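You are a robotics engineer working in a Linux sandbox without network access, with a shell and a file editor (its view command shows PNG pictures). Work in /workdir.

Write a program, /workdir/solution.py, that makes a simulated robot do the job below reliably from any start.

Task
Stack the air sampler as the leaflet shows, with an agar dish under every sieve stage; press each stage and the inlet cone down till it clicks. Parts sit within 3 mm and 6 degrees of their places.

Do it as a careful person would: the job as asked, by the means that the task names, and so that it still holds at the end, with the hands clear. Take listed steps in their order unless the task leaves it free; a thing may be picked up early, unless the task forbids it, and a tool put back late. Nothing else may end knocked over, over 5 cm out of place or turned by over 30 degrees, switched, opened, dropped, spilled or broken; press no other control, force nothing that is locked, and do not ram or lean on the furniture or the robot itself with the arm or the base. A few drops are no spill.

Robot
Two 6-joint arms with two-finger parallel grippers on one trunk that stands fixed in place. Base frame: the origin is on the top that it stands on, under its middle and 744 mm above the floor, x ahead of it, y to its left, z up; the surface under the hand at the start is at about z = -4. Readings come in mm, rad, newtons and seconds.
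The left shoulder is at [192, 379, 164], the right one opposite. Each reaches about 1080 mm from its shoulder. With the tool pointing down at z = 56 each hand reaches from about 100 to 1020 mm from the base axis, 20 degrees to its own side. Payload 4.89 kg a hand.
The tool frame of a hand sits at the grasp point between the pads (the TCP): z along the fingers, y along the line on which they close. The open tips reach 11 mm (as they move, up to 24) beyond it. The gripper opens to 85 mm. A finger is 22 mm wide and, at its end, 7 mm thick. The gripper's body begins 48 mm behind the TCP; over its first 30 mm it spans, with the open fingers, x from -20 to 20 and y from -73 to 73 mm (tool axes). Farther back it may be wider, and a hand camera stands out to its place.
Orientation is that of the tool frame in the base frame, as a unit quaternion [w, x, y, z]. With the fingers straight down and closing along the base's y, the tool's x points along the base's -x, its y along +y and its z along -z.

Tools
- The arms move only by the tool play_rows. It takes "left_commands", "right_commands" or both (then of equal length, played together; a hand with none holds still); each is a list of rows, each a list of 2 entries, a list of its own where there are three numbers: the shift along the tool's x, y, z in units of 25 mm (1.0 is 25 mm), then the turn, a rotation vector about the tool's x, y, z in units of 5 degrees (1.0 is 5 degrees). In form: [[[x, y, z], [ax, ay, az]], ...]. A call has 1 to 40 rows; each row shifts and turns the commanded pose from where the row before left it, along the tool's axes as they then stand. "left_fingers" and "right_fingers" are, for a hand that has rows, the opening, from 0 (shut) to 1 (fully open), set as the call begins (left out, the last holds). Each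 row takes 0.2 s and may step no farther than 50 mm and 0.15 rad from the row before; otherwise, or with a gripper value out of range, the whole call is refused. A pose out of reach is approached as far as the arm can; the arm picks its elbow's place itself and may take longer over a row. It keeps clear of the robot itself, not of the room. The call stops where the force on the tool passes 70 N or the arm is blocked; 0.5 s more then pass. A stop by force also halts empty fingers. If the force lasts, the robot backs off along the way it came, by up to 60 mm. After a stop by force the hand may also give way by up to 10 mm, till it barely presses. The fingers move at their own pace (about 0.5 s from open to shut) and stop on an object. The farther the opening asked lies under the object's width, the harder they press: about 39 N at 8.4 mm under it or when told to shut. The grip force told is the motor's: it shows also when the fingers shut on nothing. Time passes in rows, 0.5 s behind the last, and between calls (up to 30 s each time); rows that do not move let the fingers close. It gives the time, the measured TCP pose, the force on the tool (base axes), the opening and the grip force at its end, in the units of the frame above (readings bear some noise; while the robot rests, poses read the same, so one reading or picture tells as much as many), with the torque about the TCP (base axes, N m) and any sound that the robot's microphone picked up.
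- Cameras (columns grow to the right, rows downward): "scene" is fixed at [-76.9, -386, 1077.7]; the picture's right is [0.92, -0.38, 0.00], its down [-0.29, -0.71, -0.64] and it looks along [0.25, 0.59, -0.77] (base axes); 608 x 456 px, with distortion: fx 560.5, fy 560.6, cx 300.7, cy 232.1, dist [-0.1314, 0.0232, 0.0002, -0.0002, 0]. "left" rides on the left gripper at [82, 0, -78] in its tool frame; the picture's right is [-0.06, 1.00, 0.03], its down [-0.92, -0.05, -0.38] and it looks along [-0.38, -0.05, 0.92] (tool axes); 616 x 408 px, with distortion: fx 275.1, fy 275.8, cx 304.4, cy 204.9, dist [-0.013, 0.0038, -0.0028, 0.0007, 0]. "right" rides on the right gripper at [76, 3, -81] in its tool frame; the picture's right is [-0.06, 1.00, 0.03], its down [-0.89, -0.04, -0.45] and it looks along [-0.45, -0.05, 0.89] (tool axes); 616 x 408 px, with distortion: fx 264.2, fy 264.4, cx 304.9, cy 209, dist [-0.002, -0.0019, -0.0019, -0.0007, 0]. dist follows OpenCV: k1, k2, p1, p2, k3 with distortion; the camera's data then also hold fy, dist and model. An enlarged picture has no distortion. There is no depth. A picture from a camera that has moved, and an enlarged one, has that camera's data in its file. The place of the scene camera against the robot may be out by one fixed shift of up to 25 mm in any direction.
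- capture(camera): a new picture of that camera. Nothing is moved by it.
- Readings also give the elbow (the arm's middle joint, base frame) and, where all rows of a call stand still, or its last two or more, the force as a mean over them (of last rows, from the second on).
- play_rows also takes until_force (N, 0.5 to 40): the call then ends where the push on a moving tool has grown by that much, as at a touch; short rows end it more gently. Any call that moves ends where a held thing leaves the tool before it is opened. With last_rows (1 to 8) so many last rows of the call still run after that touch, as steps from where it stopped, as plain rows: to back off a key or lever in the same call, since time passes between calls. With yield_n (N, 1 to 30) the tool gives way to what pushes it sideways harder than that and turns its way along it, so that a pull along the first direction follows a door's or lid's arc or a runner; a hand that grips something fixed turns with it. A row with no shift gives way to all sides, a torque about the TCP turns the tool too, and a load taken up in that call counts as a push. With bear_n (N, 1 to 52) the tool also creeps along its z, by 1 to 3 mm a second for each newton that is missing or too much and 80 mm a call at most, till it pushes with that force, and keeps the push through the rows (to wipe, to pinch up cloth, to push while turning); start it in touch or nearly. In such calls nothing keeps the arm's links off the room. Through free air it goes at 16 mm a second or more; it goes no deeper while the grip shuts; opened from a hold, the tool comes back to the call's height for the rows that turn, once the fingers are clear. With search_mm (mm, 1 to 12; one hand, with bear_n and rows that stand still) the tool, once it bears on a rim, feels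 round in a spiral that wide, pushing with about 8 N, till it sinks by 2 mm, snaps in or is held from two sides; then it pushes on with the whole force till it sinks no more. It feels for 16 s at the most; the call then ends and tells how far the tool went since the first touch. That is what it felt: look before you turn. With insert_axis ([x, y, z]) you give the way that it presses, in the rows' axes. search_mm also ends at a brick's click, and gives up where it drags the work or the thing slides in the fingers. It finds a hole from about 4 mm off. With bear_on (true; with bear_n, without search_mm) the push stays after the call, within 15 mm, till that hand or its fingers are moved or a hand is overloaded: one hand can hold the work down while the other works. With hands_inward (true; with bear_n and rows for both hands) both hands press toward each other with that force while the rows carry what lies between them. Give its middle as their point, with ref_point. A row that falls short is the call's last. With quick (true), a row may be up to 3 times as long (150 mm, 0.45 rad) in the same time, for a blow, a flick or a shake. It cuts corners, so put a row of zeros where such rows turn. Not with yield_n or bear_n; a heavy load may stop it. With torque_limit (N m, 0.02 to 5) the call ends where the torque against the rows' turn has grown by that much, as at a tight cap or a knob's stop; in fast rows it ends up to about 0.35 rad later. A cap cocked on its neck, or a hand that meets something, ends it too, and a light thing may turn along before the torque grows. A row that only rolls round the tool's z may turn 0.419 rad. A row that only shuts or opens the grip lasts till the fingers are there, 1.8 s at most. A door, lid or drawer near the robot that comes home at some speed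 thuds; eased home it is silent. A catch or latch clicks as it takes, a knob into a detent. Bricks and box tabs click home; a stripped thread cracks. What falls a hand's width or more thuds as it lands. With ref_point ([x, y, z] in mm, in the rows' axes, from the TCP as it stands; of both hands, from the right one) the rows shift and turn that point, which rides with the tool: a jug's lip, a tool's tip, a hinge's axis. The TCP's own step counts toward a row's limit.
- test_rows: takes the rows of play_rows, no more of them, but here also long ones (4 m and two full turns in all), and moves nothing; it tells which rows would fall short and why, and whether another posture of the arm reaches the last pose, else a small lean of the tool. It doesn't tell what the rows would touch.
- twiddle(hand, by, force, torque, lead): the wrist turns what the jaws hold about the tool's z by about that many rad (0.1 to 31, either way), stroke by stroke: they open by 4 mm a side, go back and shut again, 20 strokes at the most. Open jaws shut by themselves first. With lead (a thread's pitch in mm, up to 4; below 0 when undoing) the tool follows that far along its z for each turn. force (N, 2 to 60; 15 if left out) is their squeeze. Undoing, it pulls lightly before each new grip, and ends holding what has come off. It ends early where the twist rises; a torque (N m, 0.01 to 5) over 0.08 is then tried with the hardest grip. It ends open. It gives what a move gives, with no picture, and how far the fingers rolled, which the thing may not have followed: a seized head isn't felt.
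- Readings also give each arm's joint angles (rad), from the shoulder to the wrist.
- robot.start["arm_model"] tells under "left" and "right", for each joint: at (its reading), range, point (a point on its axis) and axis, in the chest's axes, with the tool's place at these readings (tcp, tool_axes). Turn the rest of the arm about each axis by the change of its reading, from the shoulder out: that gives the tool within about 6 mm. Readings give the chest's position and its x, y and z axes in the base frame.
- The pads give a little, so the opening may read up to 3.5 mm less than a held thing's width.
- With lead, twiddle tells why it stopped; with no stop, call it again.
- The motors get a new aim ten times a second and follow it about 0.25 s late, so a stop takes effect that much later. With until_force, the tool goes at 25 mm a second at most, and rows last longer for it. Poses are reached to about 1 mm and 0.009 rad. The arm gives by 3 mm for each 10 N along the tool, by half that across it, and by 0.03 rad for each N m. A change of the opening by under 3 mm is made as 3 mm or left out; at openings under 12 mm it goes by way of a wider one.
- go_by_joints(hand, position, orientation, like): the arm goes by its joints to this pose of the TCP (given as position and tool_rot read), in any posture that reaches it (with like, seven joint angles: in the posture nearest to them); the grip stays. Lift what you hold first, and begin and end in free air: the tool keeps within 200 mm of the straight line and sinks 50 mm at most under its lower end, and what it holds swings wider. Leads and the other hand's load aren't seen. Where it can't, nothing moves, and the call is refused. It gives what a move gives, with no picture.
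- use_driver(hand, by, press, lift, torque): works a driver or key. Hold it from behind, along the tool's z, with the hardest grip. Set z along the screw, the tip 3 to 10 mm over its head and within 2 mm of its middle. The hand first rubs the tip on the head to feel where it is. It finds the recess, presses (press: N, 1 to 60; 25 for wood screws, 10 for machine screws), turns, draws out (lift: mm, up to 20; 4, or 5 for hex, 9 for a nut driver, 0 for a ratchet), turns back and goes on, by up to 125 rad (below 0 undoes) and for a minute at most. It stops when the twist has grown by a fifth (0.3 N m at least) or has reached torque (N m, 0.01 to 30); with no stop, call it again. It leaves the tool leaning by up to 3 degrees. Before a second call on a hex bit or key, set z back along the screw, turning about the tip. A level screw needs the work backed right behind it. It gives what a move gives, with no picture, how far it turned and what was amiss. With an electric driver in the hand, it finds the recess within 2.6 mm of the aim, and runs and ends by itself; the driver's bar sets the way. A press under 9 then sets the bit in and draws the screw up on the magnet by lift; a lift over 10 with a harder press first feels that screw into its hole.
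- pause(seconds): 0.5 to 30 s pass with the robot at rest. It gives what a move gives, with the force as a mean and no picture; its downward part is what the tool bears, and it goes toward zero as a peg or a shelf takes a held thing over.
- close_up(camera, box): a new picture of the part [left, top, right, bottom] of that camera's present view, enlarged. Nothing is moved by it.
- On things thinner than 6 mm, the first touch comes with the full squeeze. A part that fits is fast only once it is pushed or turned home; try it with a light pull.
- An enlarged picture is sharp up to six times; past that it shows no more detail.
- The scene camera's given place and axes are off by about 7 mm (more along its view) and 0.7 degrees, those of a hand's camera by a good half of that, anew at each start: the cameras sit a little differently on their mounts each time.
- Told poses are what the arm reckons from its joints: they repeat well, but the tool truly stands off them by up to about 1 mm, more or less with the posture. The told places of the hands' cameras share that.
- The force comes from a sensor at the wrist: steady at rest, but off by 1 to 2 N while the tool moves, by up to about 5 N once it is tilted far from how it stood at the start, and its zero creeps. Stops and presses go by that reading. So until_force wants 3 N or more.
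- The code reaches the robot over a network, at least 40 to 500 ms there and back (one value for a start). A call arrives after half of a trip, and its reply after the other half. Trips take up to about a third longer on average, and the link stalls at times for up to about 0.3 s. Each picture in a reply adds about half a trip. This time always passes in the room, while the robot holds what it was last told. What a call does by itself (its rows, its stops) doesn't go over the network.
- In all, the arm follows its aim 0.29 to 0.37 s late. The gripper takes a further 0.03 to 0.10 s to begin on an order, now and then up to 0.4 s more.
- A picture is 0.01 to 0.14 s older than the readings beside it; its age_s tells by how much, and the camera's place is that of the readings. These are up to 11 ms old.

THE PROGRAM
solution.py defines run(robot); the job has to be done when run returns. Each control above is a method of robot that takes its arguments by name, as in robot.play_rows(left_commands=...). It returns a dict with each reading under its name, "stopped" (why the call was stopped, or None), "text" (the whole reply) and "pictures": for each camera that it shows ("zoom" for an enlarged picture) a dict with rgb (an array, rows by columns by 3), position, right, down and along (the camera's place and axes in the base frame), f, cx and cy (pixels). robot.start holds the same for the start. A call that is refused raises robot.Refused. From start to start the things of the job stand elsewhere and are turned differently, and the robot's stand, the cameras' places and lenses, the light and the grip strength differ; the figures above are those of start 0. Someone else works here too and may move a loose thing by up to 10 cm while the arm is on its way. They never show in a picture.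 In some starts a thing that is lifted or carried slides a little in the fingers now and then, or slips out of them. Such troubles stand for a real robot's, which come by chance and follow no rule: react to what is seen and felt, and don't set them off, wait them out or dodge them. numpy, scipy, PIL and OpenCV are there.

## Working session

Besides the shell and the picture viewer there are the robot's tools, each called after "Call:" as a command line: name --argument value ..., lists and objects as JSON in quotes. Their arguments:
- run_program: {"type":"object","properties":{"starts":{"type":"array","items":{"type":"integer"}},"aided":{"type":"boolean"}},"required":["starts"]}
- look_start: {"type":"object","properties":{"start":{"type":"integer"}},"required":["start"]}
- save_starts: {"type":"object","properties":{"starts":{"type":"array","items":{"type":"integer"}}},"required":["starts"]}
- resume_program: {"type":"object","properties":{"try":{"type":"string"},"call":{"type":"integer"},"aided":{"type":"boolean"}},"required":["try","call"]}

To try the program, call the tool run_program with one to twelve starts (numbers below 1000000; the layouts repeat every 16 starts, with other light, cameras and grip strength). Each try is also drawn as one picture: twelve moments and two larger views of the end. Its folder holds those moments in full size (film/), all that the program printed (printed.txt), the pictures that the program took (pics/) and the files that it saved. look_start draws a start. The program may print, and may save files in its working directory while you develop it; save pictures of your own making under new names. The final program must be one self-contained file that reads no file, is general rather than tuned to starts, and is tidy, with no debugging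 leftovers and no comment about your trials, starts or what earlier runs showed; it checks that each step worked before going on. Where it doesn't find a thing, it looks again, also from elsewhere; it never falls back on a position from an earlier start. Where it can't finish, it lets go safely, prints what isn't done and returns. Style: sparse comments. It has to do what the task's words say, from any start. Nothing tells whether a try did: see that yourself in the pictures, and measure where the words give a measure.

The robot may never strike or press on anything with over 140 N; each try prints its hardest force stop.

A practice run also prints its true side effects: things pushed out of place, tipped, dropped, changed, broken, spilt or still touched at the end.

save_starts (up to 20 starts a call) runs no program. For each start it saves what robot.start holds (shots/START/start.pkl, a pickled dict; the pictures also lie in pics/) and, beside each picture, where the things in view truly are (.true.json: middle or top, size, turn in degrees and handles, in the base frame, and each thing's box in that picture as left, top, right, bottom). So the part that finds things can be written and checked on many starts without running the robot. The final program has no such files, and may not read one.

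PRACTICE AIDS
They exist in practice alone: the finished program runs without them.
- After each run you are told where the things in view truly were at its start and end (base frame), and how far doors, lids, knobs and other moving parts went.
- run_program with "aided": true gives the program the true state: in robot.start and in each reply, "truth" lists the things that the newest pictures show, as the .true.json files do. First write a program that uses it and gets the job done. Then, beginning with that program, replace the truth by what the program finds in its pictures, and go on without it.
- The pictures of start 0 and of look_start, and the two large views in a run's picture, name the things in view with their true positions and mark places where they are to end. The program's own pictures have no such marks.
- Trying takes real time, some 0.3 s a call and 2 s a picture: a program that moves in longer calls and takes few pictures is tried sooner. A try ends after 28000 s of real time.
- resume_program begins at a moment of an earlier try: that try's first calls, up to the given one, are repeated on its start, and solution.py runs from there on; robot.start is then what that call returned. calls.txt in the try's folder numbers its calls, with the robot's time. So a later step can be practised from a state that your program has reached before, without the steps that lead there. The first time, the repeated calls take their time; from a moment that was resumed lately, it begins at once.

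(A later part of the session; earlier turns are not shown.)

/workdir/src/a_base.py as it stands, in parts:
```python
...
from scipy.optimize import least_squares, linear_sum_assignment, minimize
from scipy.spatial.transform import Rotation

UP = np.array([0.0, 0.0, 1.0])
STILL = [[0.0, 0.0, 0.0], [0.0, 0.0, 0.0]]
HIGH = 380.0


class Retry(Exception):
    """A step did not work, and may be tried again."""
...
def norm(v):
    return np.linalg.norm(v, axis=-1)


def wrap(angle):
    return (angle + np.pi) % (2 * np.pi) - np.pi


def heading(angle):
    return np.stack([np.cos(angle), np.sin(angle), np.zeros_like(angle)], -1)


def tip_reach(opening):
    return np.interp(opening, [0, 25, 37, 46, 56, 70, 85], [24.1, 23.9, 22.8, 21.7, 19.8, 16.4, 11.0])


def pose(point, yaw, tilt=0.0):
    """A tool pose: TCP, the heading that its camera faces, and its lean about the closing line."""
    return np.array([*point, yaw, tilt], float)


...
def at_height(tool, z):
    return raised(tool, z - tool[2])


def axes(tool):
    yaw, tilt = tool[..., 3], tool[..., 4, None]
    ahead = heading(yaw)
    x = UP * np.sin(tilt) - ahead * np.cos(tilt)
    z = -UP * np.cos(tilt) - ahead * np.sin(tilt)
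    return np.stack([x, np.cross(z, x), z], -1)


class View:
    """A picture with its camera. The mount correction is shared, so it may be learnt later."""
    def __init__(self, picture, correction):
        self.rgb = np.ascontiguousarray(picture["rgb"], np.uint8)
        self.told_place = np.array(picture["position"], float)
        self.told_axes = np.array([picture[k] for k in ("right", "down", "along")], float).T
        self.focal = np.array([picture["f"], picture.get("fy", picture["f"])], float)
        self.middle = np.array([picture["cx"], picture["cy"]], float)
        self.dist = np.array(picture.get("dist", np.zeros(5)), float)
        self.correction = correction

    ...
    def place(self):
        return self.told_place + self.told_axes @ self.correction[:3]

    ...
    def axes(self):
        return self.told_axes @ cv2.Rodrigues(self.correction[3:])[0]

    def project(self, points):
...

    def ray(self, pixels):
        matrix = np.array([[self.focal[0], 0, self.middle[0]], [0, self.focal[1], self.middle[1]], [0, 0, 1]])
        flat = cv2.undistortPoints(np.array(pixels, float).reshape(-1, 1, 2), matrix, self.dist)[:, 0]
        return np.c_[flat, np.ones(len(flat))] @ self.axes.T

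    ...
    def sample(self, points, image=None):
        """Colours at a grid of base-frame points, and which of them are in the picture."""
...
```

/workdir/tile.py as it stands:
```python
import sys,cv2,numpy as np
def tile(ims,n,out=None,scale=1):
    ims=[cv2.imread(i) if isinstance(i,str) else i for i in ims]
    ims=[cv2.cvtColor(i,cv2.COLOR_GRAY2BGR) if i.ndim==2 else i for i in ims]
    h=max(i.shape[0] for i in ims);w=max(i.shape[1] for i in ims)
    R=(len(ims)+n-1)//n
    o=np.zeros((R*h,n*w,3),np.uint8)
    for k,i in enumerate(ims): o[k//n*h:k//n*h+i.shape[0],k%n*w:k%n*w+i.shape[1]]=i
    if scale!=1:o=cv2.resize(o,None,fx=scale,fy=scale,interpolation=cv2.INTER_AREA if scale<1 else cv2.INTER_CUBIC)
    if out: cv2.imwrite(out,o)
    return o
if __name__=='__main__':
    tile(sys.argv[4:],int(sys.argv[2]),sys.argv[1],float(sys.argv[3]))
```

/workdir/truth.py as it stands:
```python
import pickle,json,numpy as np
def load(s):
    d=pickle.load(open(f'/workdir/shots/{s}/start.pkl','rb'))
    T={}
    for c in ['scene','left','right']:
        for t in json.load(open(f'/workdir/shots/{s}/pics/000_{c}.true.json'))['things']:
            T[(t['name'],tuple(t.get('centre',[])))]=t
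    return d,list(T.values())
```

View /workdir/v/a.png

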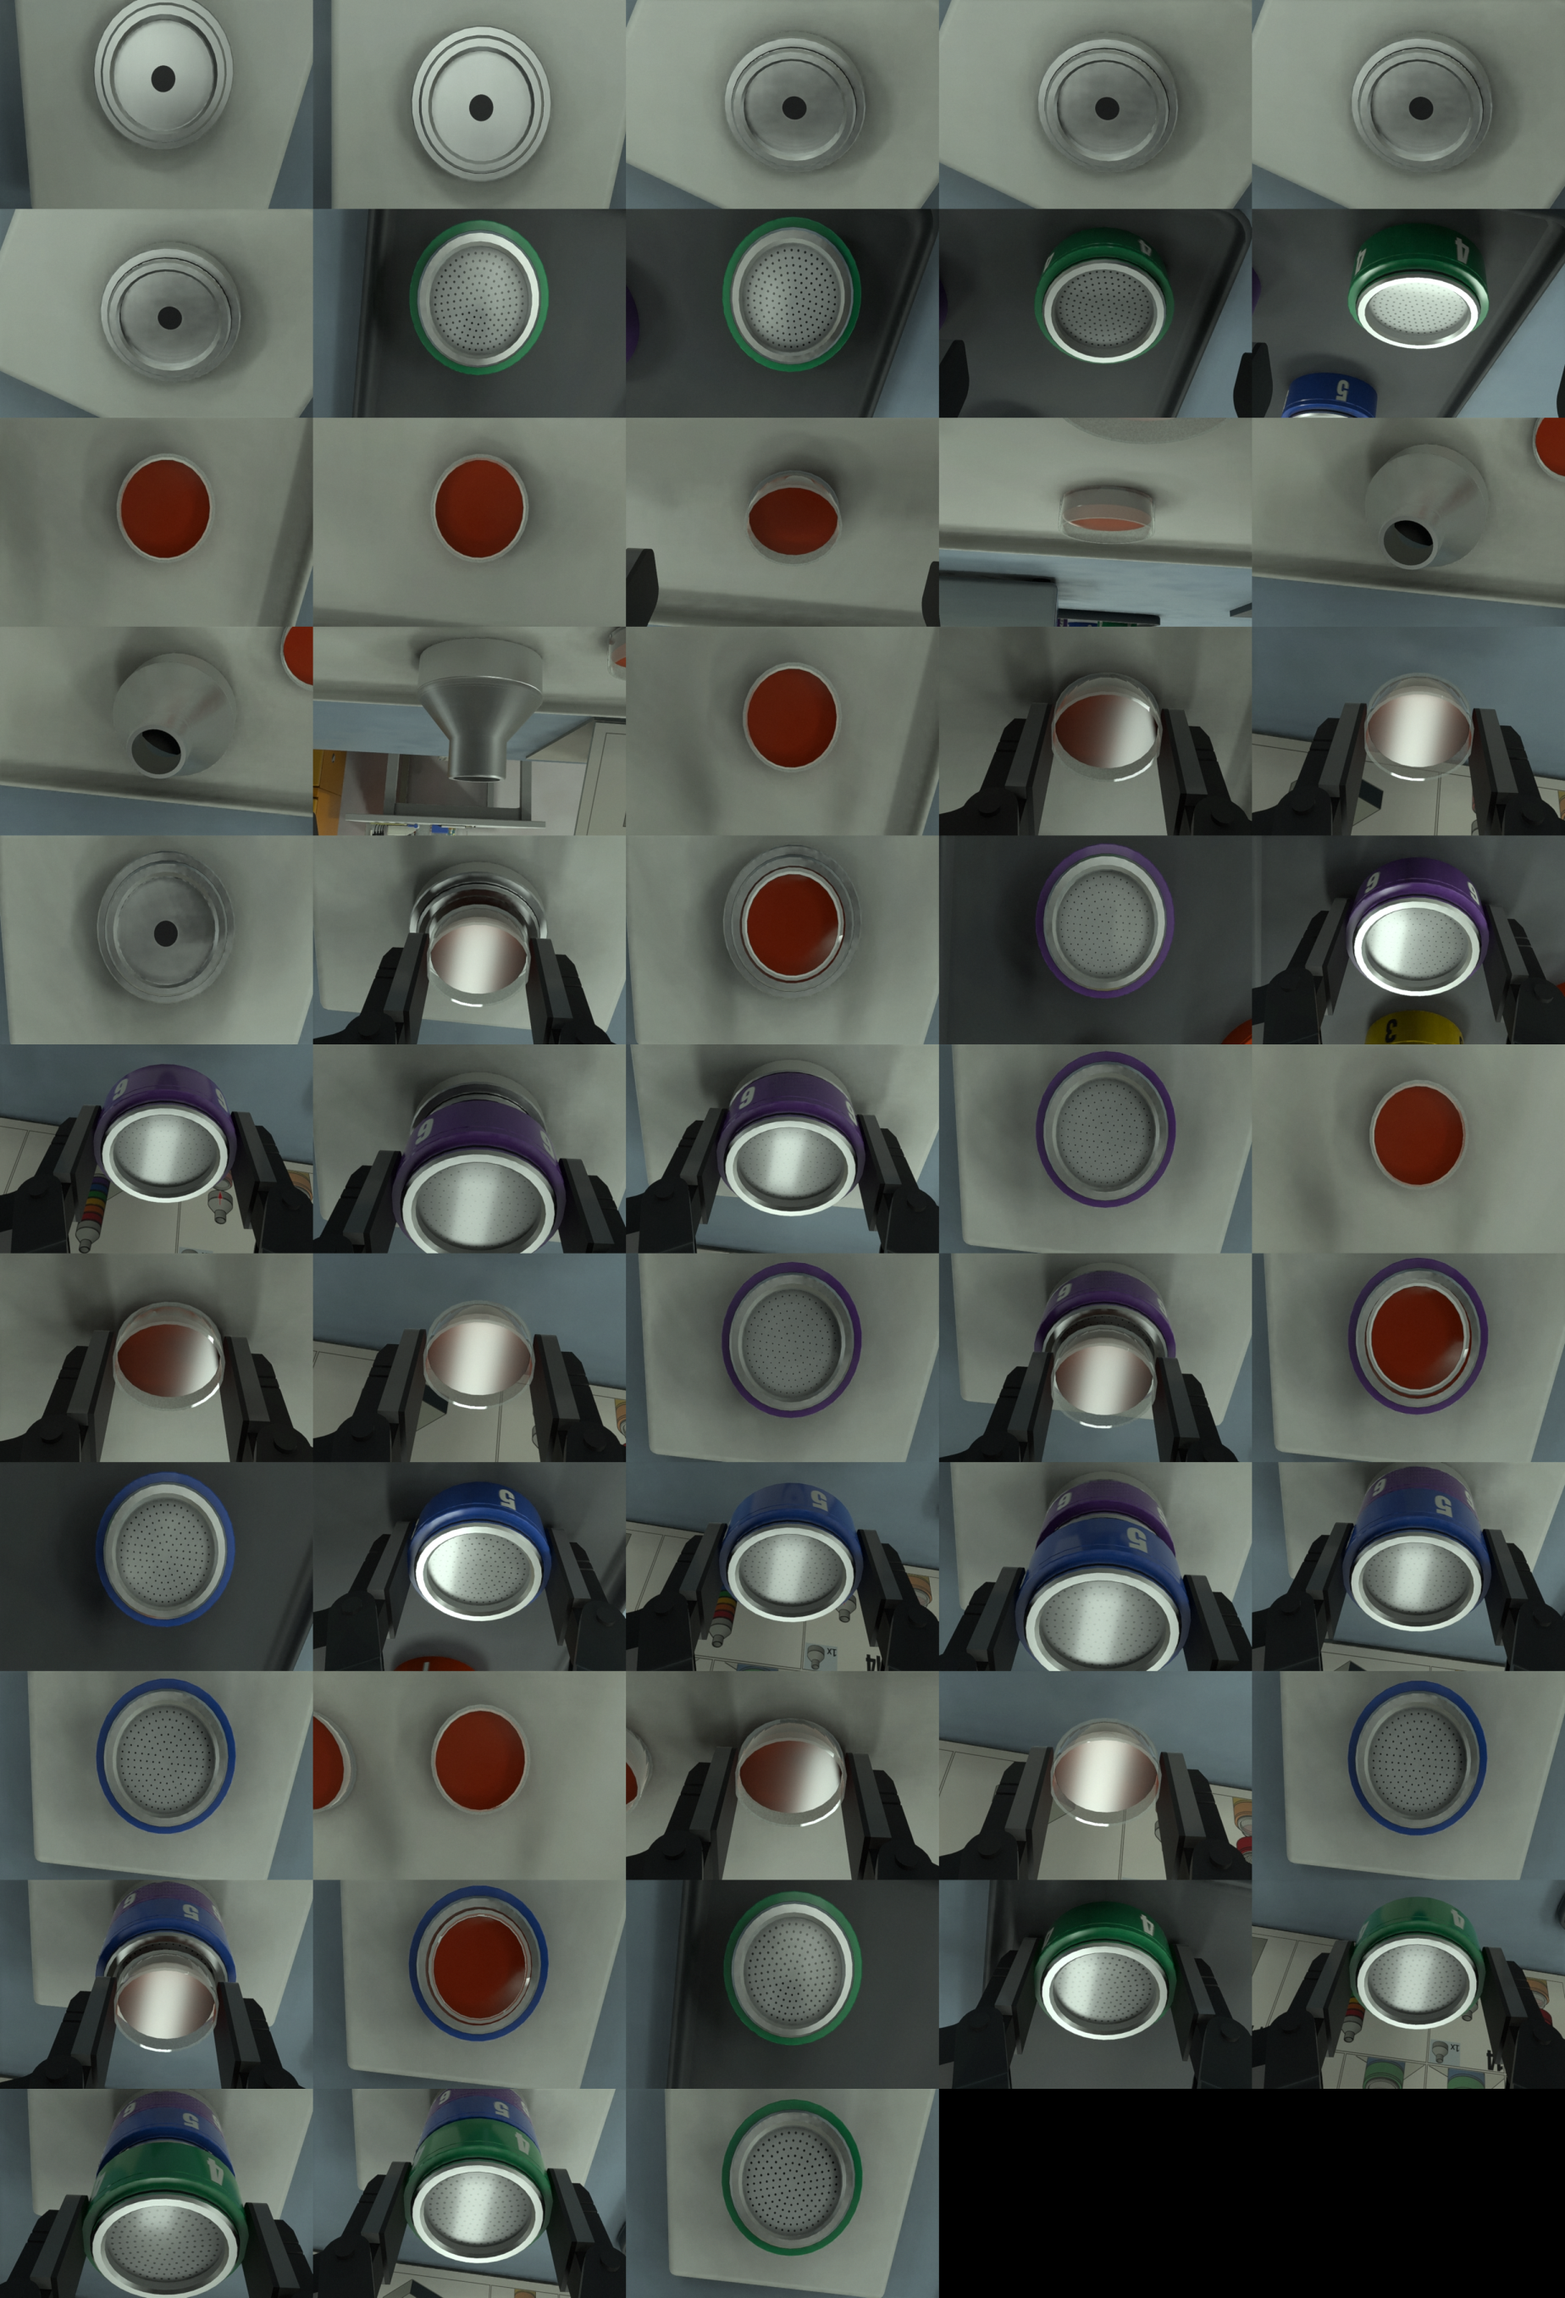

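```bash
cd /workdir; python3 - <<'E'
s=open('src/a_base.py').read()
i=s.index('    def ray(self')
s=s[:i]+'''    def sample(self, points):
        """Colours at a grid of base-frame points, and which of them are in the picture."""
        pixels = self.project(points).astype(np.float32)
        inside = np.all((pixels >= 0) & (pixels <= self.size - 1), -1)
        return cv2.remap(self.rgb, pixels, None, cv2.INTER_LINEAR, borderMode=cv2.BORDER_REPLICATE), inside
'''
s=s.replace('''picture["rgb"], np.uint8)
''','''picture["rgb"], np.float32)
        self.size = np.array(self.rgb.shape[1::-1])
''')
open('src/a_base.py','w').write(s)
E
cat > src/b_arm.py <<'E'


class Arm:
    UPPER, FORE, OFFSET, WRIST, HAND = 425.0, 392.0, 134.0, 100.0, 242.0

    def __init__(self, robot, side, readings):
        self.robot, self.side, self.readings = robot, side, readings
        self.base = np.add(robot.start["arm_model"][side]["point"][0], robot.start["chest position"])
        self.inward = 1.0 if side == "right" else -1.0
        self.correction = np.zeros(6)
        self.calibrated = False
        self.load = None
        self.lens = self.capture()
        position, turn = self.frame()
        self.lens.told_place = turn.T @ (self.lens.told_place - position)
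        self.lens.told_axes = turn.T @ self.lens.told_axes

    def read(self, name):
        return np.array(self.readings[f"{self.side}_{name}"], float)

    def frame(self):
        return self.read("position"), Rotation.from_quat(np.roll(self.read("tool_rot"), -1)).as_matrix()

    @property
    def tool(self):
        position, turn = self.frame()
        return pose(position, np.arctan2(-turn[0, 1], turn[1, 1]), np.arctan2(turn[2, 0], -turn[2, 2]))

    @property
    def width(self):
        return float(self.read("gripper_width"))

    def distance(self, point):
        return norm(point[..., :2] - self.base[:2])

    def bearing(self, point):
        return np.arctan2(point[..., 1] - self.base[1], point[..., 0] - self.base[0])

    def wrist(self, tool):
        """The wrist's centre, and the heading of the plane in which the links swing."""
        centre = tool[..., :3] - self.HAND * axes(tool)[..., 2]
        aside = np.arcsin(np.minimum(1, self.OFFSET / self.distance(centre)))
        return centre, self.bearing(centre) - self.inward * aside

    def roll(self, tool):
        return wrap(tool[..., 3] - self.wrist(tool)[1])

    def spheres(self, path, opening):
        """Centres (one set for each pose) and radii of spheres that cover the hand, its load and the arm."""
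        half, tip = opening / 2, tip_reach(opening)
        finger = [(x, half + 4, tip - z, 5) for x in (-6, 6) for z in (5, 15, 25)]
        finger += [(0, half + 12, tip - 42, 15), (0, half / 2 + 32, -38, 18), (0, 50, -62, 23), (0, 18, -70, 23)]
        camera = self.lens.told_place
        hand = finger + [(x, -y, z, r) for x, y, z, r in finger] + [(0, 0, z, 45) for z in (-115, -150, -190)]
        hand += [(camera[0], y, camera[2] - 10, 28) for y in (-15, 15)] + [(0, 0, -self.HAND, 62)]
        if self.load:
            radius = self.load.kind.radius
            hand += [(*(radius - 6) * heading(a)[:2], tip, 6) for a in np.arange(8) * np.pi / 4]
        hand = np.array(hand)
        turn = axes(path)
        centres, radii = [path[:, None, :3] + hand[:, :3] @ turn.transpose(0, 2, 1)], [hand[:, 3]]

        wrist, swing = self.wrist(path)
        aside = heading(swing + self.inward * np.pi / 2)
        knuckle = wrist - self.inward * self.WRIST * unit(np.cross(turn[..., 2], aside))
        end = knuckle - self.OFFSET * aside
        span, along = norm(end - self.base)[:, None], unit(end - self.base)
        out = np.minimum((span ** 2 + self.UPPER ** 2 - self.FORE ** 2) / (2 * span), self.UPPER)
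        elbow = self.base + out * along + np.sqrt(self.UPPER ** 2 - out ** 2) * self.inward * np.cross(along, aside)
        shoulder = self.base + 155 * aside
        for a, b, radius, count in ((wrist, knuckle, 48, 3), (knuckle, end, 48, 4), (end, elbow, 50, 9),
                                    (elbow + 140 * aside, shoulder, 62, 9), (shoulder, self.base + 0 * aside, 62, 4)):
            centres.append(np.linspace(a, b, count, axis=1))
            radii.append(np.full(count, radius))
        return np.concatenate(centres, 1), np.concatenate(radii)

    def path(self, stops, stride=35.0, turn=0.13):
        """Poses from here through the stops, swinging round the base and keeping the roll in its range."""
        polar = [np.array([self.distance(t), self.bearing(t), t[2], self.wrist(t)[1] + self.roll(t), t[4]])
                 for t in (self.tool, *stops)]
        legs = []
        for a, b in zip(polar, polar[1:]):
            length = norm((b - a)[:3] * [1, max(a[0], b[0]), 1])
            count = int(max(length / stride, norm((b - a)[3:]) / turn)) + 1
            legs.append(np.linspace(a, b, count + 1))
        steps = np.concatenate(legs)[1:]
        return np.c_[self.base[:2] + steps[:, :1] * heading(steps[:, 1])[:, :2], steps[:, 2:]]

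    def rows(self, path):
        position, turn = self.frame()
        rows = []
        for tool in path:
            spin = Rotation.from_matrix(turn.T @ axes(tool)).as_rotvec(degrees=True)
            rows.append([(turn.T @ (tool[:3] - position) / 25).tolist(), (spin / 5).tolist()])
            position, turn = tool[:3], axes(tool)
        return rows

    def reaches(self, stops):
        try:
            reply = self.robot.test_rows(**{f"{self.side}_commands": self.rows(self.path(stops, 120, 0.45))})
        except self.robot.Refused:
            return False
        return not any("short" in key for key in reply)

    def play(self, rows, opening=None, **options):
        if opening is not None:
            options[f"{self.side}_fingers"] = float(np.clip(opening / OPEN, 0, 1))
        reply = self.robot.play_rows(**{f"{self.side}_commands": rows}, **options)
        self.readings.update(reply)
        return reply

    def move(self, *stops, stride=35.0):
        rows = self.rows(self.path(stops, stride))
        for first in range(0, len(rows), 40):
            reply = self.play(rows[first:first + 40])
            if reply["stopped"] or any("out of reach" in key for key in reply):
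                raise Retry(reply["stopped"] or "a pose is out of reach")

    def settle(self, goal):
        self.move(goal, stride=15)
        for _ in range(4):
            error = goal - self.tool
            if norm(error[:2]) < 0.35:
                break
            self.move(np.r_[goal[:3] - 0.4 * error[:3], goal[3:]])

    def feel(self, goal):
        """Move gently toward the goal; tell whether something was touched on the way."""
        stride = max(2.0, norm((goal - self.tool)[:3]) / 30)
        return bool(self.play(self.rows(self.path([goal], stride)), until_force=4)["stopped"])

    def fingers(self, opening):
        self.play([STILL] * 2, opening)

    def capture(self):
        return View(self.robot.capture(camera=self.side)["pictures"][self.side], self.correction)

    def zoom(self, point, radius):
        position, turn = self.frame()
        ring = point + radius * heading(np.arange(12) * np.pi / 6)
        pixels = np.clip(self.lens.project((ring - position) @ turn), 0, self.lens.size)
        if np.ptp(pixels, axis=0).min() < 20:
            raise Retry("the place is out of view")
        box = [int(v) for v in (*pixels.min(0), *pixels.max(0))]
        return View(self.robot.close_up(camera=self.side, box=box)["pictures"]["zoom"], self.correction)

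    def camera_over(self, tool):
        """The pose at the same height whose camera stands straight above this pose's TCP."""
        return tool - np.r_[(axes(tool) @ self.lens.place)[:2], 0, 0, 0]
E
python3 - <<'E'
s=open('/workdir/src/a_base.py').read()
s=s.replace("HIGH = 380.0\n","HIGH = 380.0\nOPEN = 85.0\n").replace("def wrap(",'''def unit(v):
    return v / np.maximum(norm(v), 1e-9)[..., None]


def wrap(''').replace("from scipy.spatial.transform","from scipy.spatial import cKDTree\nfrom scipy.spatial.transform")
open('/workdir/src/a_base.py','w').write(s)
E
cat > src/x_pairs.py <<'E'
import pickle
def run(robot):
    rd=dict(robot.start); arms=[Arm(robot,s,rd) for s in('left','right')]
    log=[];T={}
    def note(tr):
        for t in tr:
            if 'centre' in t: T[t['name'],tuple(t['centre'][:2])]=t
    note(robot.start['truth'])
    def pair(a,p,yaw):
        t=a.camera_over(pose([p[0],p[1],HIGH],yaw,.2));out=[]
        for s in(-20,20):
            a.move(t+np.r_[s*heading(yaw+np.pi/2),0,0])
            r=robot.capture(camera=a.side);note(r['truth'])
            out.append((r['pictures'][a.side],[b.spheres(b.tool[None],b.width) for b in arms]))
        log.append((a.side,out))
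    for a in arms: a.move(at_height(a.tool,HIGH),pose([a.base[0]+360,a.base[1],HIGH],0))
    for a in arms: pair(a,[350,a.base[1]],0)
    for key in['agar dish','pump','sieve stage']:
        c=np.mean([t['centre'] for t in T.values() if key in t['name']],0)
        a=min(arms,key=lambda a:a.distance(c))
        pair(a,c,a.bearing(c))
        a.move(pose([a.base[0]+360,a.base[1],HIGH],0))
    pickle.dump((log,list(T.values())),open('pairs.pkl','wb'))
E
cat src/a_base.py src/b_arm.py src/x_pairs.py > solution.py
```

```text
(no output)
```

Call:
run_program --starts '[7,12,9,0]' --aided true

```text
start 7: the program ran to its end; ended at 34 s after 27 calls; force stops 0; side effects: none; picture: runs/012_start7/film.png
truly, at the start (base frame, mm): small agar dish middle [225.0, 121.0, 3.0], turned 158.0 degrees; small agar dish middle [228.0, 53.0, 3.0], turned -146.0 degrees; small agar dish middle [310.0, 150.0, 3.0], turned -18.0 degrees; small agar dish middle [304.0, 56.0, 3.0], turned -83.0 degrees; small agar dish middle [397.0, 122.0, 3.0], turned -174.0 degrees; small agar dish middle [387.0, 15.0, 3.0], turned -97.0 degrees; purple sieve stage middle [380.0, 645.0, 9.0], turned 86.0 degrees; blue sieve stage middle [332.0, 754.0, 9.0], turned -154.0 degrees; green sieve stage middle [283.0, 635.0, 9.0], turned 102.0 degrees; yellow sieve stage middle [471.0, 647.0, 9.0], turned 72.0 degrees; orange sieve stage middle [615.0, 644.0, 5.0], turned 54.0 degrees; red sieve stage middle [441.0, 734.0, 9.0], turned 53.0 degrees; inlet cone middle [461.0, 97.0, 24.0], turned -35.0 degrees; air sampler pump middle [411.0, 415.0, 23.0], turned -94.0 degrees; agar tray middle [341.0, 86.0, 0.0], turned -94.0 degrees; blue plug middle [525.0, -116.0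, 1.0], turned 174.0 degrees
truly, at the end (base frame, mm): small agar dish middle [225.0, 121.0, 3.0], turned 158.0 degrees; small agar dish middle [228.0, 53.0, 3.0], turned -146.0 degrees; small agar dish middle [310.0, 150.0, 3.0], turned -18.0 degrees; small agar dish middle [304.0, 56.0, 3.0], turned -83.0 degrees; small agar dish middle [397.0, 122.0, 3.0], turned -174.0 degrees; small agar dish middle [387.0, 15.0, 3.0], turned -97.0 degrees; purple sieve stage middle [380.0, 645.0, 9.0], turned 86.0 degrees; blue sieve stage middle [332.0, 754.0, 9.0], turned -154.0 degrees; green sieve stage middle [283.0, 635.0, 9.0], turned 102.0 degrees; yellow sieve stage middle [471.0, 647.0, 9.0], turned 72.0 degrees; orange sieve stage middle [615.0, 644.0, 5.0], turned 54.0 degrees; red sieve stage middle [441.0, 734.0, 9.0], turned 53.0 degrees; inlet cone middle [461.0, 97.0, 24.0], turned -35.0 degrees; bench fermenter middle [424.0, -295.0, 74.0], turned 99.0 degrees; fermenter controller middle [425.0, -542.0, 59.0], turned 38.0 degrees; air sampler pump middle [411.0, 415.0, 23.0], turned -94.0 degrees

start 12: the program crashed; ended at 30 s after 23 calls; force stops 0; side effects: none; picture: runs/012_start12/film.png
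truly, at the start (base frame, mm): small agar dish middle [427.0, -216.0, 2.0], turned 118.0 degrees; small agar dish middle [346.0, -157.0, 2.0], turned -105.0 degrees; small agar dish middle [361.0, -252.0, 2.0], turned -170.0 degrees; small agar dish middle [292.0, -212.0, 2.0], turned -131.0 degrees; small agar dish middle [298.0, -328.0, 2.0], turned -101.0 degrees; small agar dish middle [245.0, -272.0, 2.0], turned 17.0 degrees; purple sieve stage middle [857.0, -624.0, 8.0], turned 130.0 degrees; blue sieve stage middle [695.0, -651.0, 8.0], turned -133.0 degrees; green sieve stage middle [787.0, -713.0, 8.0], turned 95.0 degrees; yellow sieve stage middle [651.0, -731.0, 8.0], turned 43.0 degrees; orange sieve stage middle [727.0, -799.0, 8.0], turned 73.0 degrees; red sieve stage middle [778.0, -566.0, 8.0], turned -149.0 degrees; inlet cone middle [245.0, -348.0, 22.0], turned 113.0 degrees; sampler leaflet middle [286.0, -630.0, 115.0], turned 132.0 degrees; agar tray middle [312.0, -256.0, 0.0], turned 139.0 degrees
truly, at the end (base frame, mm): small agar dish middle [427.0, -216.0, 2.0], turned 118.0 degrees; small agar dish middle [346.0, -157.0, 2.0], turned -105.0 degrees; small agar dish middle [361.0, -252.0, 2.0], turned -170.0 degrees; small agar dish middle [292.0, -212.0, 2.0], turned -131.0 degrees; small agar dish middle [298.0, -328.0, 2.0], turned -101.0 degrees; small agar dish middle [245.0, -272.0, 2.0], turned 17.0 degrees; purple sieve stage middle [857.0, -624.0, 8.0], turned 130.0 degrees; blue sieve stage middle [695.0, -651.0, 8.0], turned -133.0 degrees; green sieve stage middle [787.0, -713.0, 8.0], turned 95.0 degrees; yellow sieve stage middle [651.0, -731.0, 8.0], turned 43.0 degrees; orange sieve stage middle [727.0, -799.0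, 8.0], turned 73.0 degrees; red sieve stage middle [778.0, -566.0, 8.0], turned -149.0 degrees; inlet cone middle [245.0, -348.0, 22.0], turned 113.0 degrees; sieve tray middle [736.0, -696.0, 0.0], turned 142.0 degrees
Traceback (most recent call last):
  File "solution.py", line 272, in run
    pair(a,c,a.bearing(c))
    ~~~~^^^^^^^^^^^^^^^^^^
  File "solution.py", line 263, in pair
    a.move(t+np.r_[s*heading(yaw+np.pi/2),0,0])
    ~~~~~~^^^^^^^^^^^^^^^^^^^^^^^^^^^^^^^^^^^^^
  File "solution.py", line 219, in move
    raise Retry(reply["stopped"] or "a pose is out of reach")
<run_path>.Retry: a pose is out of reach

start 9: the program crashed; ended at 19 s after 17 calls; force stops 0; side effects: none; picture: runs/012_start9/film.png
truly, at the start (base frame, mm): small agar dish middle [201.0, -307.0, 1.0], turned -26.0 degrees; small agar dish middle [258.0, -291.0, 1.0], turned -80.0 degrees; small agar dish middle [279.0, -427.0, 1.0], turned 138.0 degrees; small agar dish middle [357.0, -292.0, 1.0], turned 65.0 degrees; small agar dish middle [359.0, -414.0, 1.0], turned -176.0 degrees; purple sieve stage middle [331.0, 297.0, 7.0], turned -112.0 degrees; blue sieve stage middle [315.0, 200.0, 7.0], turned 44.0 degrees; green sieve stage middle [397.0, 199.0, 7.0], turned 85.0 degrees; yellow sieve stage middle [203.0, 196.0, 7.0], turned -151.0 degrees; orange sieve stage middle [215.0, 326.0, 7.0], turned 53.0 degrees; red sieve stage middle [438.0, 280.0, 7.0], turned 126.0 degrees; inlet cone middle [420.0, -365.0, 22.0], turned 113.0 degrees; sampler leaflet middle [611.0, -17.0, 122.0], turned -91.0 degrees; bench fermenter middle [511.0, -660.0, 72.0], turned 83.0 degrees; yellow plug middle [581.0, -514.0, -2.0], turned -177.0 degrees;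 red plug middle [616.0, -512.0, -2.0], turned -177.0 degrees
truly, at the end (base frame, mm): small agar dish middle [201.0, -307.0, 1.0], turned -26.0 degrees; small agar dish middle [178.0, -426.0, 1.0], turned -32.0 degrees; small agar dish middle [258.0, -291.0, 1.0], turned -80.0 degrees; small agar dish middle [279.0, -427.0, 1.0], turned 138.0 degrees; small agar dish middle [357.0, -292.0, 1.0], turned 65.0 degrees; small agar dish middle [359.0, -414.0, 1.0], turned -176.0 degrees; purple sieve stage middle [331.0, 297.0, 7.0], turned -112.0 degrees; blue sieve stage middle [315.0, 200.0, 7.0], turned 44.0 degrees; green sieve stage middle [397.0, 199.0, 7.0], turned 85.0 degrees; yellow sieve stage middle [203.0, 196.0, 7.0], turned -151.0 degrees; orange sieve stage middle [215.0, 326.0, 7.0], turned 53.0 degrees; red sieve stage middle [438.0, 280.0, 7.0], turned 126.0 degrees; inlet cone middle [420.0, -365.0, 22.0], turned 113.0 degrees; teal t-shirt middle [493.0, 608.0, 41.0], its own corners (two of the hem, then the upper outer ends) [[338.0, 555.0, 38.0], [333.0, 647.0, 40.0], [433.0, 705.0, 40.0], [443.0, 505.0, 40.0]], the middle of its top edge [309.0, 599.0, 32.0], 28% lying open; folded teal t-shirt middle [479.0, 603.0, 20.0], turned 94.0 degrees; agar tray middle [302.0, -353.0, -2.0], turned -83.0 degrees
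  return _methods._mean(a, axis=axis, dtype=dtype,
  ret = ret.dtype.type(ret / rcount)
Traceback (most recent call last):
  File "solution.py", line 271, in run
    a=min(arms,key=lambda a:a.distance(c))
  File "solution.py", line 271, in <lambda>
    a=min(arms,key=lambda a:a.distance(c))
                            ~~~~~~~~~~^^^
  File "solution.py", line 136, in distance
    return norm(point[..., :2] - self.base[:2])
                ~~~~~^^^^^^^^^
IndexError: invalid index to scalar variable.

start 0: the program ran to its end; ended at 35 s after 27 calls; force stops 0; side effects: none; picture: runs/012_start0/film.png
truly, at the start (base frame, mm): small agar dish middle [231.0, 171.0, 6.0], turned -31.0 degrees; small agar dish middle [234.0, 66.0, 6.0], turned -69.0 degrees; small agar dish middle [305.0, 161.0, 6.0], turned 96.0 degrees; small agar dish middle [285.0, 86.0, 6.0], turned -93.0 degrees; small agar dish middle [361.0, 152.0, 6.0], turned -155.0 degrees; small agar dish middle [352.0, 82.0, 6.0], turned -168.0 degrees; purple sieve stage middle [189.0, 688.0, 12.0], turned 115.0 degrees; blue sieve stage middle [391.0, 681.0, 12.0], turned -75.0 degrees; green sieve stage middle [294.0, 787.0, 12.0], turned 34.0 degrees; yellow sieve stage middle [299.0, 654.0, 12.0], turned 142.0 degrees; orange sieve stage middle [502.0, 780.0, 7.0], turned -148.0 degrees; red sieve stage middle [195.0, 756.0, 12.0], turned -115.0 degrees; inlet cone middle [439.0, 110.0, 26.0], turned -164.0 degrees; teal t-shirt middle [475.0, 1067.0, 45.0], its own corners (two of the hem, then the upper outer ends) [[320.0, 1013.0, 43.0], [315.0, 1105.0, 44.0], [414.0, 1164.0, 45.0], [425.0, 963.0, 44.0]], the middle of its top edge [291.0, 1057.0, 37.0], 28% lying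 open; folded teal t-shirt middle [461.0, 1062.0, 25.0], turned 94.0 degrees; sieve tray middle [287.0, 731.0, 3.0], turned -85.0 degrees
truly, at the end (base frame, mm): small agar dish middle [231.0, 171.0, 6.0], turned -31.0 degrees; small agar dish middle [234.0, 66.0, 6.0], turned -69.0 degrees; small agar dish middle [305.0, 161.0, 6.0], turned 96.0 degrees; small agar dish middle [285.0, 86.0, 6.0], turned -93.0 degrees; small agar dish middle [361.0, 152.0, 6.0], turned -155.0 degrees; small agar dish middle [352.0, 82.0, 6.0], turned -168.0 degrees; purple sieve stage middle [189.0, 688.0, 12.0], turned 115.0 degrees; blue sieve stage middle [391.0, 681.0, 12.0], turned -75.0 degrees; green sieve stage middle [294.0, 787.0, 12.0], turned 34.0 degrees; yellow sieve stage middle [299.0, 654.0, 12.0], turned 142.0 degrees; orange sieve stage middle [502.0, 780.0, 7.0], turned -148.0 degrees; red sieve stage middle [195.0, 756.0, 12.0], turned -115.0 degrees; inlet cone middle [439.0, 110.0, 26.0], turned -164.0 degrees; fermenter controller middle [467.0, -455.0, 62.0], turned 105.0 degrees; sampler leaflet middle [588.0, 483.0, 123.0], turned -86.0 degrees; air sampler pump middle [325.0, 450.0, 26.0], turned -112.0 degrees
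```

```bash
cd /workdir; cat > src/c_see.py <<'E'


@dataclass(frozen=True)
class Kind:
    """Nominal shape of a round thing. Its edges are circles that lie `face` above its foot."""
    name: str
    radius: float
    height: float
    face: float
    edges: tuple


DISH = Kind("dish", 19.5, 12.5, 8.0, (18.0,))
STAGE = Kind("stage", 29.0, 24.5, 24.5, (21.5, 24.5))
CONE = Kind("cone", 29.0, 55.0, 55.0, (10.4,))
PUMP = Kind("pump", 100.0, 62.0, 57.5, (5.0,))
PITCH, RECESS = 20.0, 4.5
# Hues of the stages in the leaflet's order, from the finest sieve (6) up to the coarsest (1).
HUES = {"purple": 275, "blue": 220, "green": 145, "yellow": 48, "orange": 24, "red": 3}


@dataclass(eq=False)
class Thing:
    kind: Kind
    foot: np.ndarray
    score: float = 0.0
    slant: float = 0.0
    hue: float = 0.0
    name: str = ""


def level_grid(centre, half, step, yaw=0.0):
    ticks = np.arange(-half, half + step / 2, step)
    return centre + ticks[None, :, None] * heading(yaw) + ticks[:, None, None] * heading(yaw + np.pi / 2)


def polar_grid(centre, radii, count):
    return centre + np.asarray(radii)[:, None, None] * heading(np.arange(count) * 2 * np.pi / count)


def roundness(colours, inside, radii, faint):
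    """For each pixel, how fully edges follow a circle round it, at the best of these radii in pixels."""
    slope = cv2.Scharr(colours, -1, 1, 0) / 32 + 1j * cv2.Scharr(colours, -1, 0, 1) / 32
    lines = inside * (slope ** 2).sum(-1) / ((abs(slope) ** 2).sum(-1) + faint ** 2)
    ticks = np.arange(-int(max(radii)) - 2, int(max(radii)) + 3)
    offset = ticks + 1j * ticks[:, None]
    best = np.zeros(inside.shape)
    for radius in radii:
        ring = np.maximum(0, 1 - abs(abs(offset) - radius))
        ring = ring / ring.sum() * np.exp(2j * np.angle(offset))
        best = np.maximum(best, cv2.filter2D(lines.real, -1, ring.real) + cv2.filter2D(lines.imag, -1, ring.imag))
    return best


def appraise(view, kind, centre):
    """How well (0 to 1) the colours round a centre suit a kind, and the hue of a stage's band."""
    colours = view.sample(polar_grid(centre, np.arange(46), 24))[0] + 10
    light = np.log(colours.mean(-1))
    tint = np.log(colours) - light[..., None]
    hue = 0.0
    if kind is DISH:
        red = tint[..., 0] - tint[..., 1:].max(-1)
        merit = np.percentile(red[4:15].mean(0) - red[23:27].mean(0), 25) / 0.4
    elif kind is STAGE:
        band = colours[23:31] / np.median(colours[:15], (0, 1))
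        vivid = np.ptp(band, axis=-1)
        mix = (band * vivid[..., None] ** 3).mean((0, 1))
        hue = cv2.cvtColor(unit(mix).astype(np.float32)[None, None], cv2.COLOR_RGB2HSV)[0, 0, 0]
        outside = np.ptp(colours[42:].mean(0) / np.median(colours[:15], (0, 1)), axis=-1)
        merit = min(np.median(vivid.max(0)) / 0.15, 2 - norm(tint[:15]).mean() / 0.25)
    else:
        edge = int(kind.edges[0])
        hole = np.percentile(light[edge + 3:edge + 9].max(0) - light[:edge - 2].mean(0), 10)
        merit = min(hole / 0.6, 2 - norm(tint[12:34] - np.median(tint[12:34], (0, 1))).mean() / 0.04)
    return np.clip(merit, 0, 1), hue


def spot(view, kind, level, step=1.5):
    """Things of a kind that seem to stand at this level."""
    grid = level_grid(np.r_[view.place[:2], level + kind.face], 1.15 * (view.place[2] - level - kind.face), step)
    edge = max(STAGE.edges if kind is PUMP else kind.edges)
    rounds = roundness(*view.sample(grid), np.linspace(0.82, 1.08, 6) * edge / step, 5.0)
    things = []
    for peak in zip(*np.nonzero((rounds == ndimage.maximum_filter(rounds, 15)) & (rounds > 0.3))):
        centre = grid[peak]
        merit, hue = appraise(view, kind, centre)
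        slant = np.arccos(unit(view.place - centre)[2])
        things.append(Thing(kind, centre - kind.face * UP, rounds[peak] * merit, slant, hue, kind.name))
    return [thing for thing in things if thing.score > 0.1]
E
cat > data.py <<'E'
import pickle,glob,numpy as np
from truth import load
NAMES={'agar dish':'dish','sieve stage':'stage','inlet cone':'cone','sampler pump':'pump'}
def kind(t):
    for k,v in NAMES.items():
        if k in t['name']: return v
def layouts():
    Ls={}
    for s in list(range(32))+[44,47,60,63]:
        for t in load(s)[1]:
            if 'centre' in t: Ls.setdefault(s%16,{})[t['name'],tuple(t['centre'][:2])]=t
    return {k:list(v.values()) for k,v in Ls.items()}
def pics():
    for f in glob.glob('runs/010*/log.pkl'):
        s=int(f.split('start')[1].split('/')[0])
        for i,l in enumerate(pickle.load(open(f,'rb'))):
            if l[1]!='scene' and l[0]!='start': yield s,f'log{i}',l[2]
    for f in glob.glob('runs/012*/pairs.pkl'):
        s=int(f.split('start')[1].split('/')[0])
        for i,l in enumerate(pickle.load(open(f,'rb'))[0]): yield s,f'pair{i}',l[1][0][0]
    for s in list(range(32))+[44,47,60,63]:
        d,_=load(s)
        for c in('left','right'): yield s,c,d['pictures'][c]
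E
cat > t_spot.py <<'E'
exec(''.join(open(f'src/{f}.py').read() for f in('a_base','b_arm','c_see')))
import data,time
from tile import tile
Ls=data.layouts();R={};t0=time.time()
def crop(v,k,p,txt):
    im=v.sample(level_grid(np.r_[p[:2],k.face],60,1))[0][:,:,::-1].astype(np.uint8).copy()
    cv2.putText(im,txt,(0,10),0,.35,(0,255,255));return im
n=0
for s,tag,p in data.pics():
    v=View(p,np.zeros(6));n+=1
    for k in(DISH,STAGE,CONE,PUMP):
        F=spot(v,k,-1);T=[t for t in Ls[s%16] if data.kind(t)==k.name]
        for t in T:
            c=np.r_[t['centre'][:2],k.face];u=v.project(c)
            m=[f for f in F if norm(f.foot[:2]-c[:2])<20]
            sl=np.arccos(unit(v.place-c)[2])
            if 25<u[0]<590 and 25<u[1]<230:
                b=max(m,key=lambda f:f.score) if m else None
                sc=b.score if b else 0
                R.setdefault((k.name,'true'),[]).append((sc,sl,crop(v,k,c,f'{s}{tag} {sc:.2f} {sl:.2f}'),t['name'],b.hue if b else 0))
            F=[f for f in F if f not in m]
        for f in F: R.setdefault((k.name,'false'),[]).append((f.score,f.slant,crop(v,k,f.foot,f'{s}{tag} {f.score:.2f}')))
print((time.time()-t0)/n)
ims=[]
for (k,w),v in sorted(R.items()):
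    v.sort(key=lambda x:x[0]*(1 if w=='true' else -1))
    print(k,w,len(v),np.percentile([x[0] for x in v],[0,5,25,50,95,100]).round(2),np.percentile([x[0] for x in v if x[1]<.45] or [0],[0,5,50,100]).round(2))
    ims+=([x[2] for x in v]+[v[0][2]*0]*14)[:14]
tile(ims,14,'v/a.png')
for c in HUES: print(c,np.percentile([(x[4]+40)%360-40 for x in R['stage','true'] if c in x[3] and x[0]>.3],[0,10,50,90,100]).round())
E
python3 t_spot.py
```

```text
1.0714789739021888
cone false 1302 [0.1  0.11 0.16 0.25 0.65 0.83] [0.1  0.11 0.21 0.62]
cone true 46 [0.92 0.95 0.96 0.97 0.99 0.99] [0.94 0.95 0.97 0.99]
dish false 370 [0.1  0.11 0.15 0.22 0.64 0.92] [0.1  0.11 0.22 0.92]
dish true 239 [0.   0.   0.93 0.96 0.98 0.98] [0.   0.29 0.97 0.98]
pump false 279 [0.1  0.11 0.14 0.19 0.78 0.97] [0.1  0.11 0.6  0.97]
pump true 23 [0.   0.   0.57 0.67 0.97 0.98] [0.1  0.44 0.68 0.98]
stage false 2805 [0.1  0.11 0.15 0.26 0.52 0.86] [0.1  0.1  0.26 0.86]
stage true 208 [0.   0.65 0.93 0.96 0.99 0.99] [0.   0.7  0.96 0.99]
purple [261. 262. 265. 269. 270.]
blue [212. 215. 219. 223. 225.]
green [128. 133. 141. 146. 147.]
yellow [36. 39. 43. 46. 48.]
orange [14. 19. 23. 26. 29.]
red [-8. -4.  4. 11. 13.]
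```

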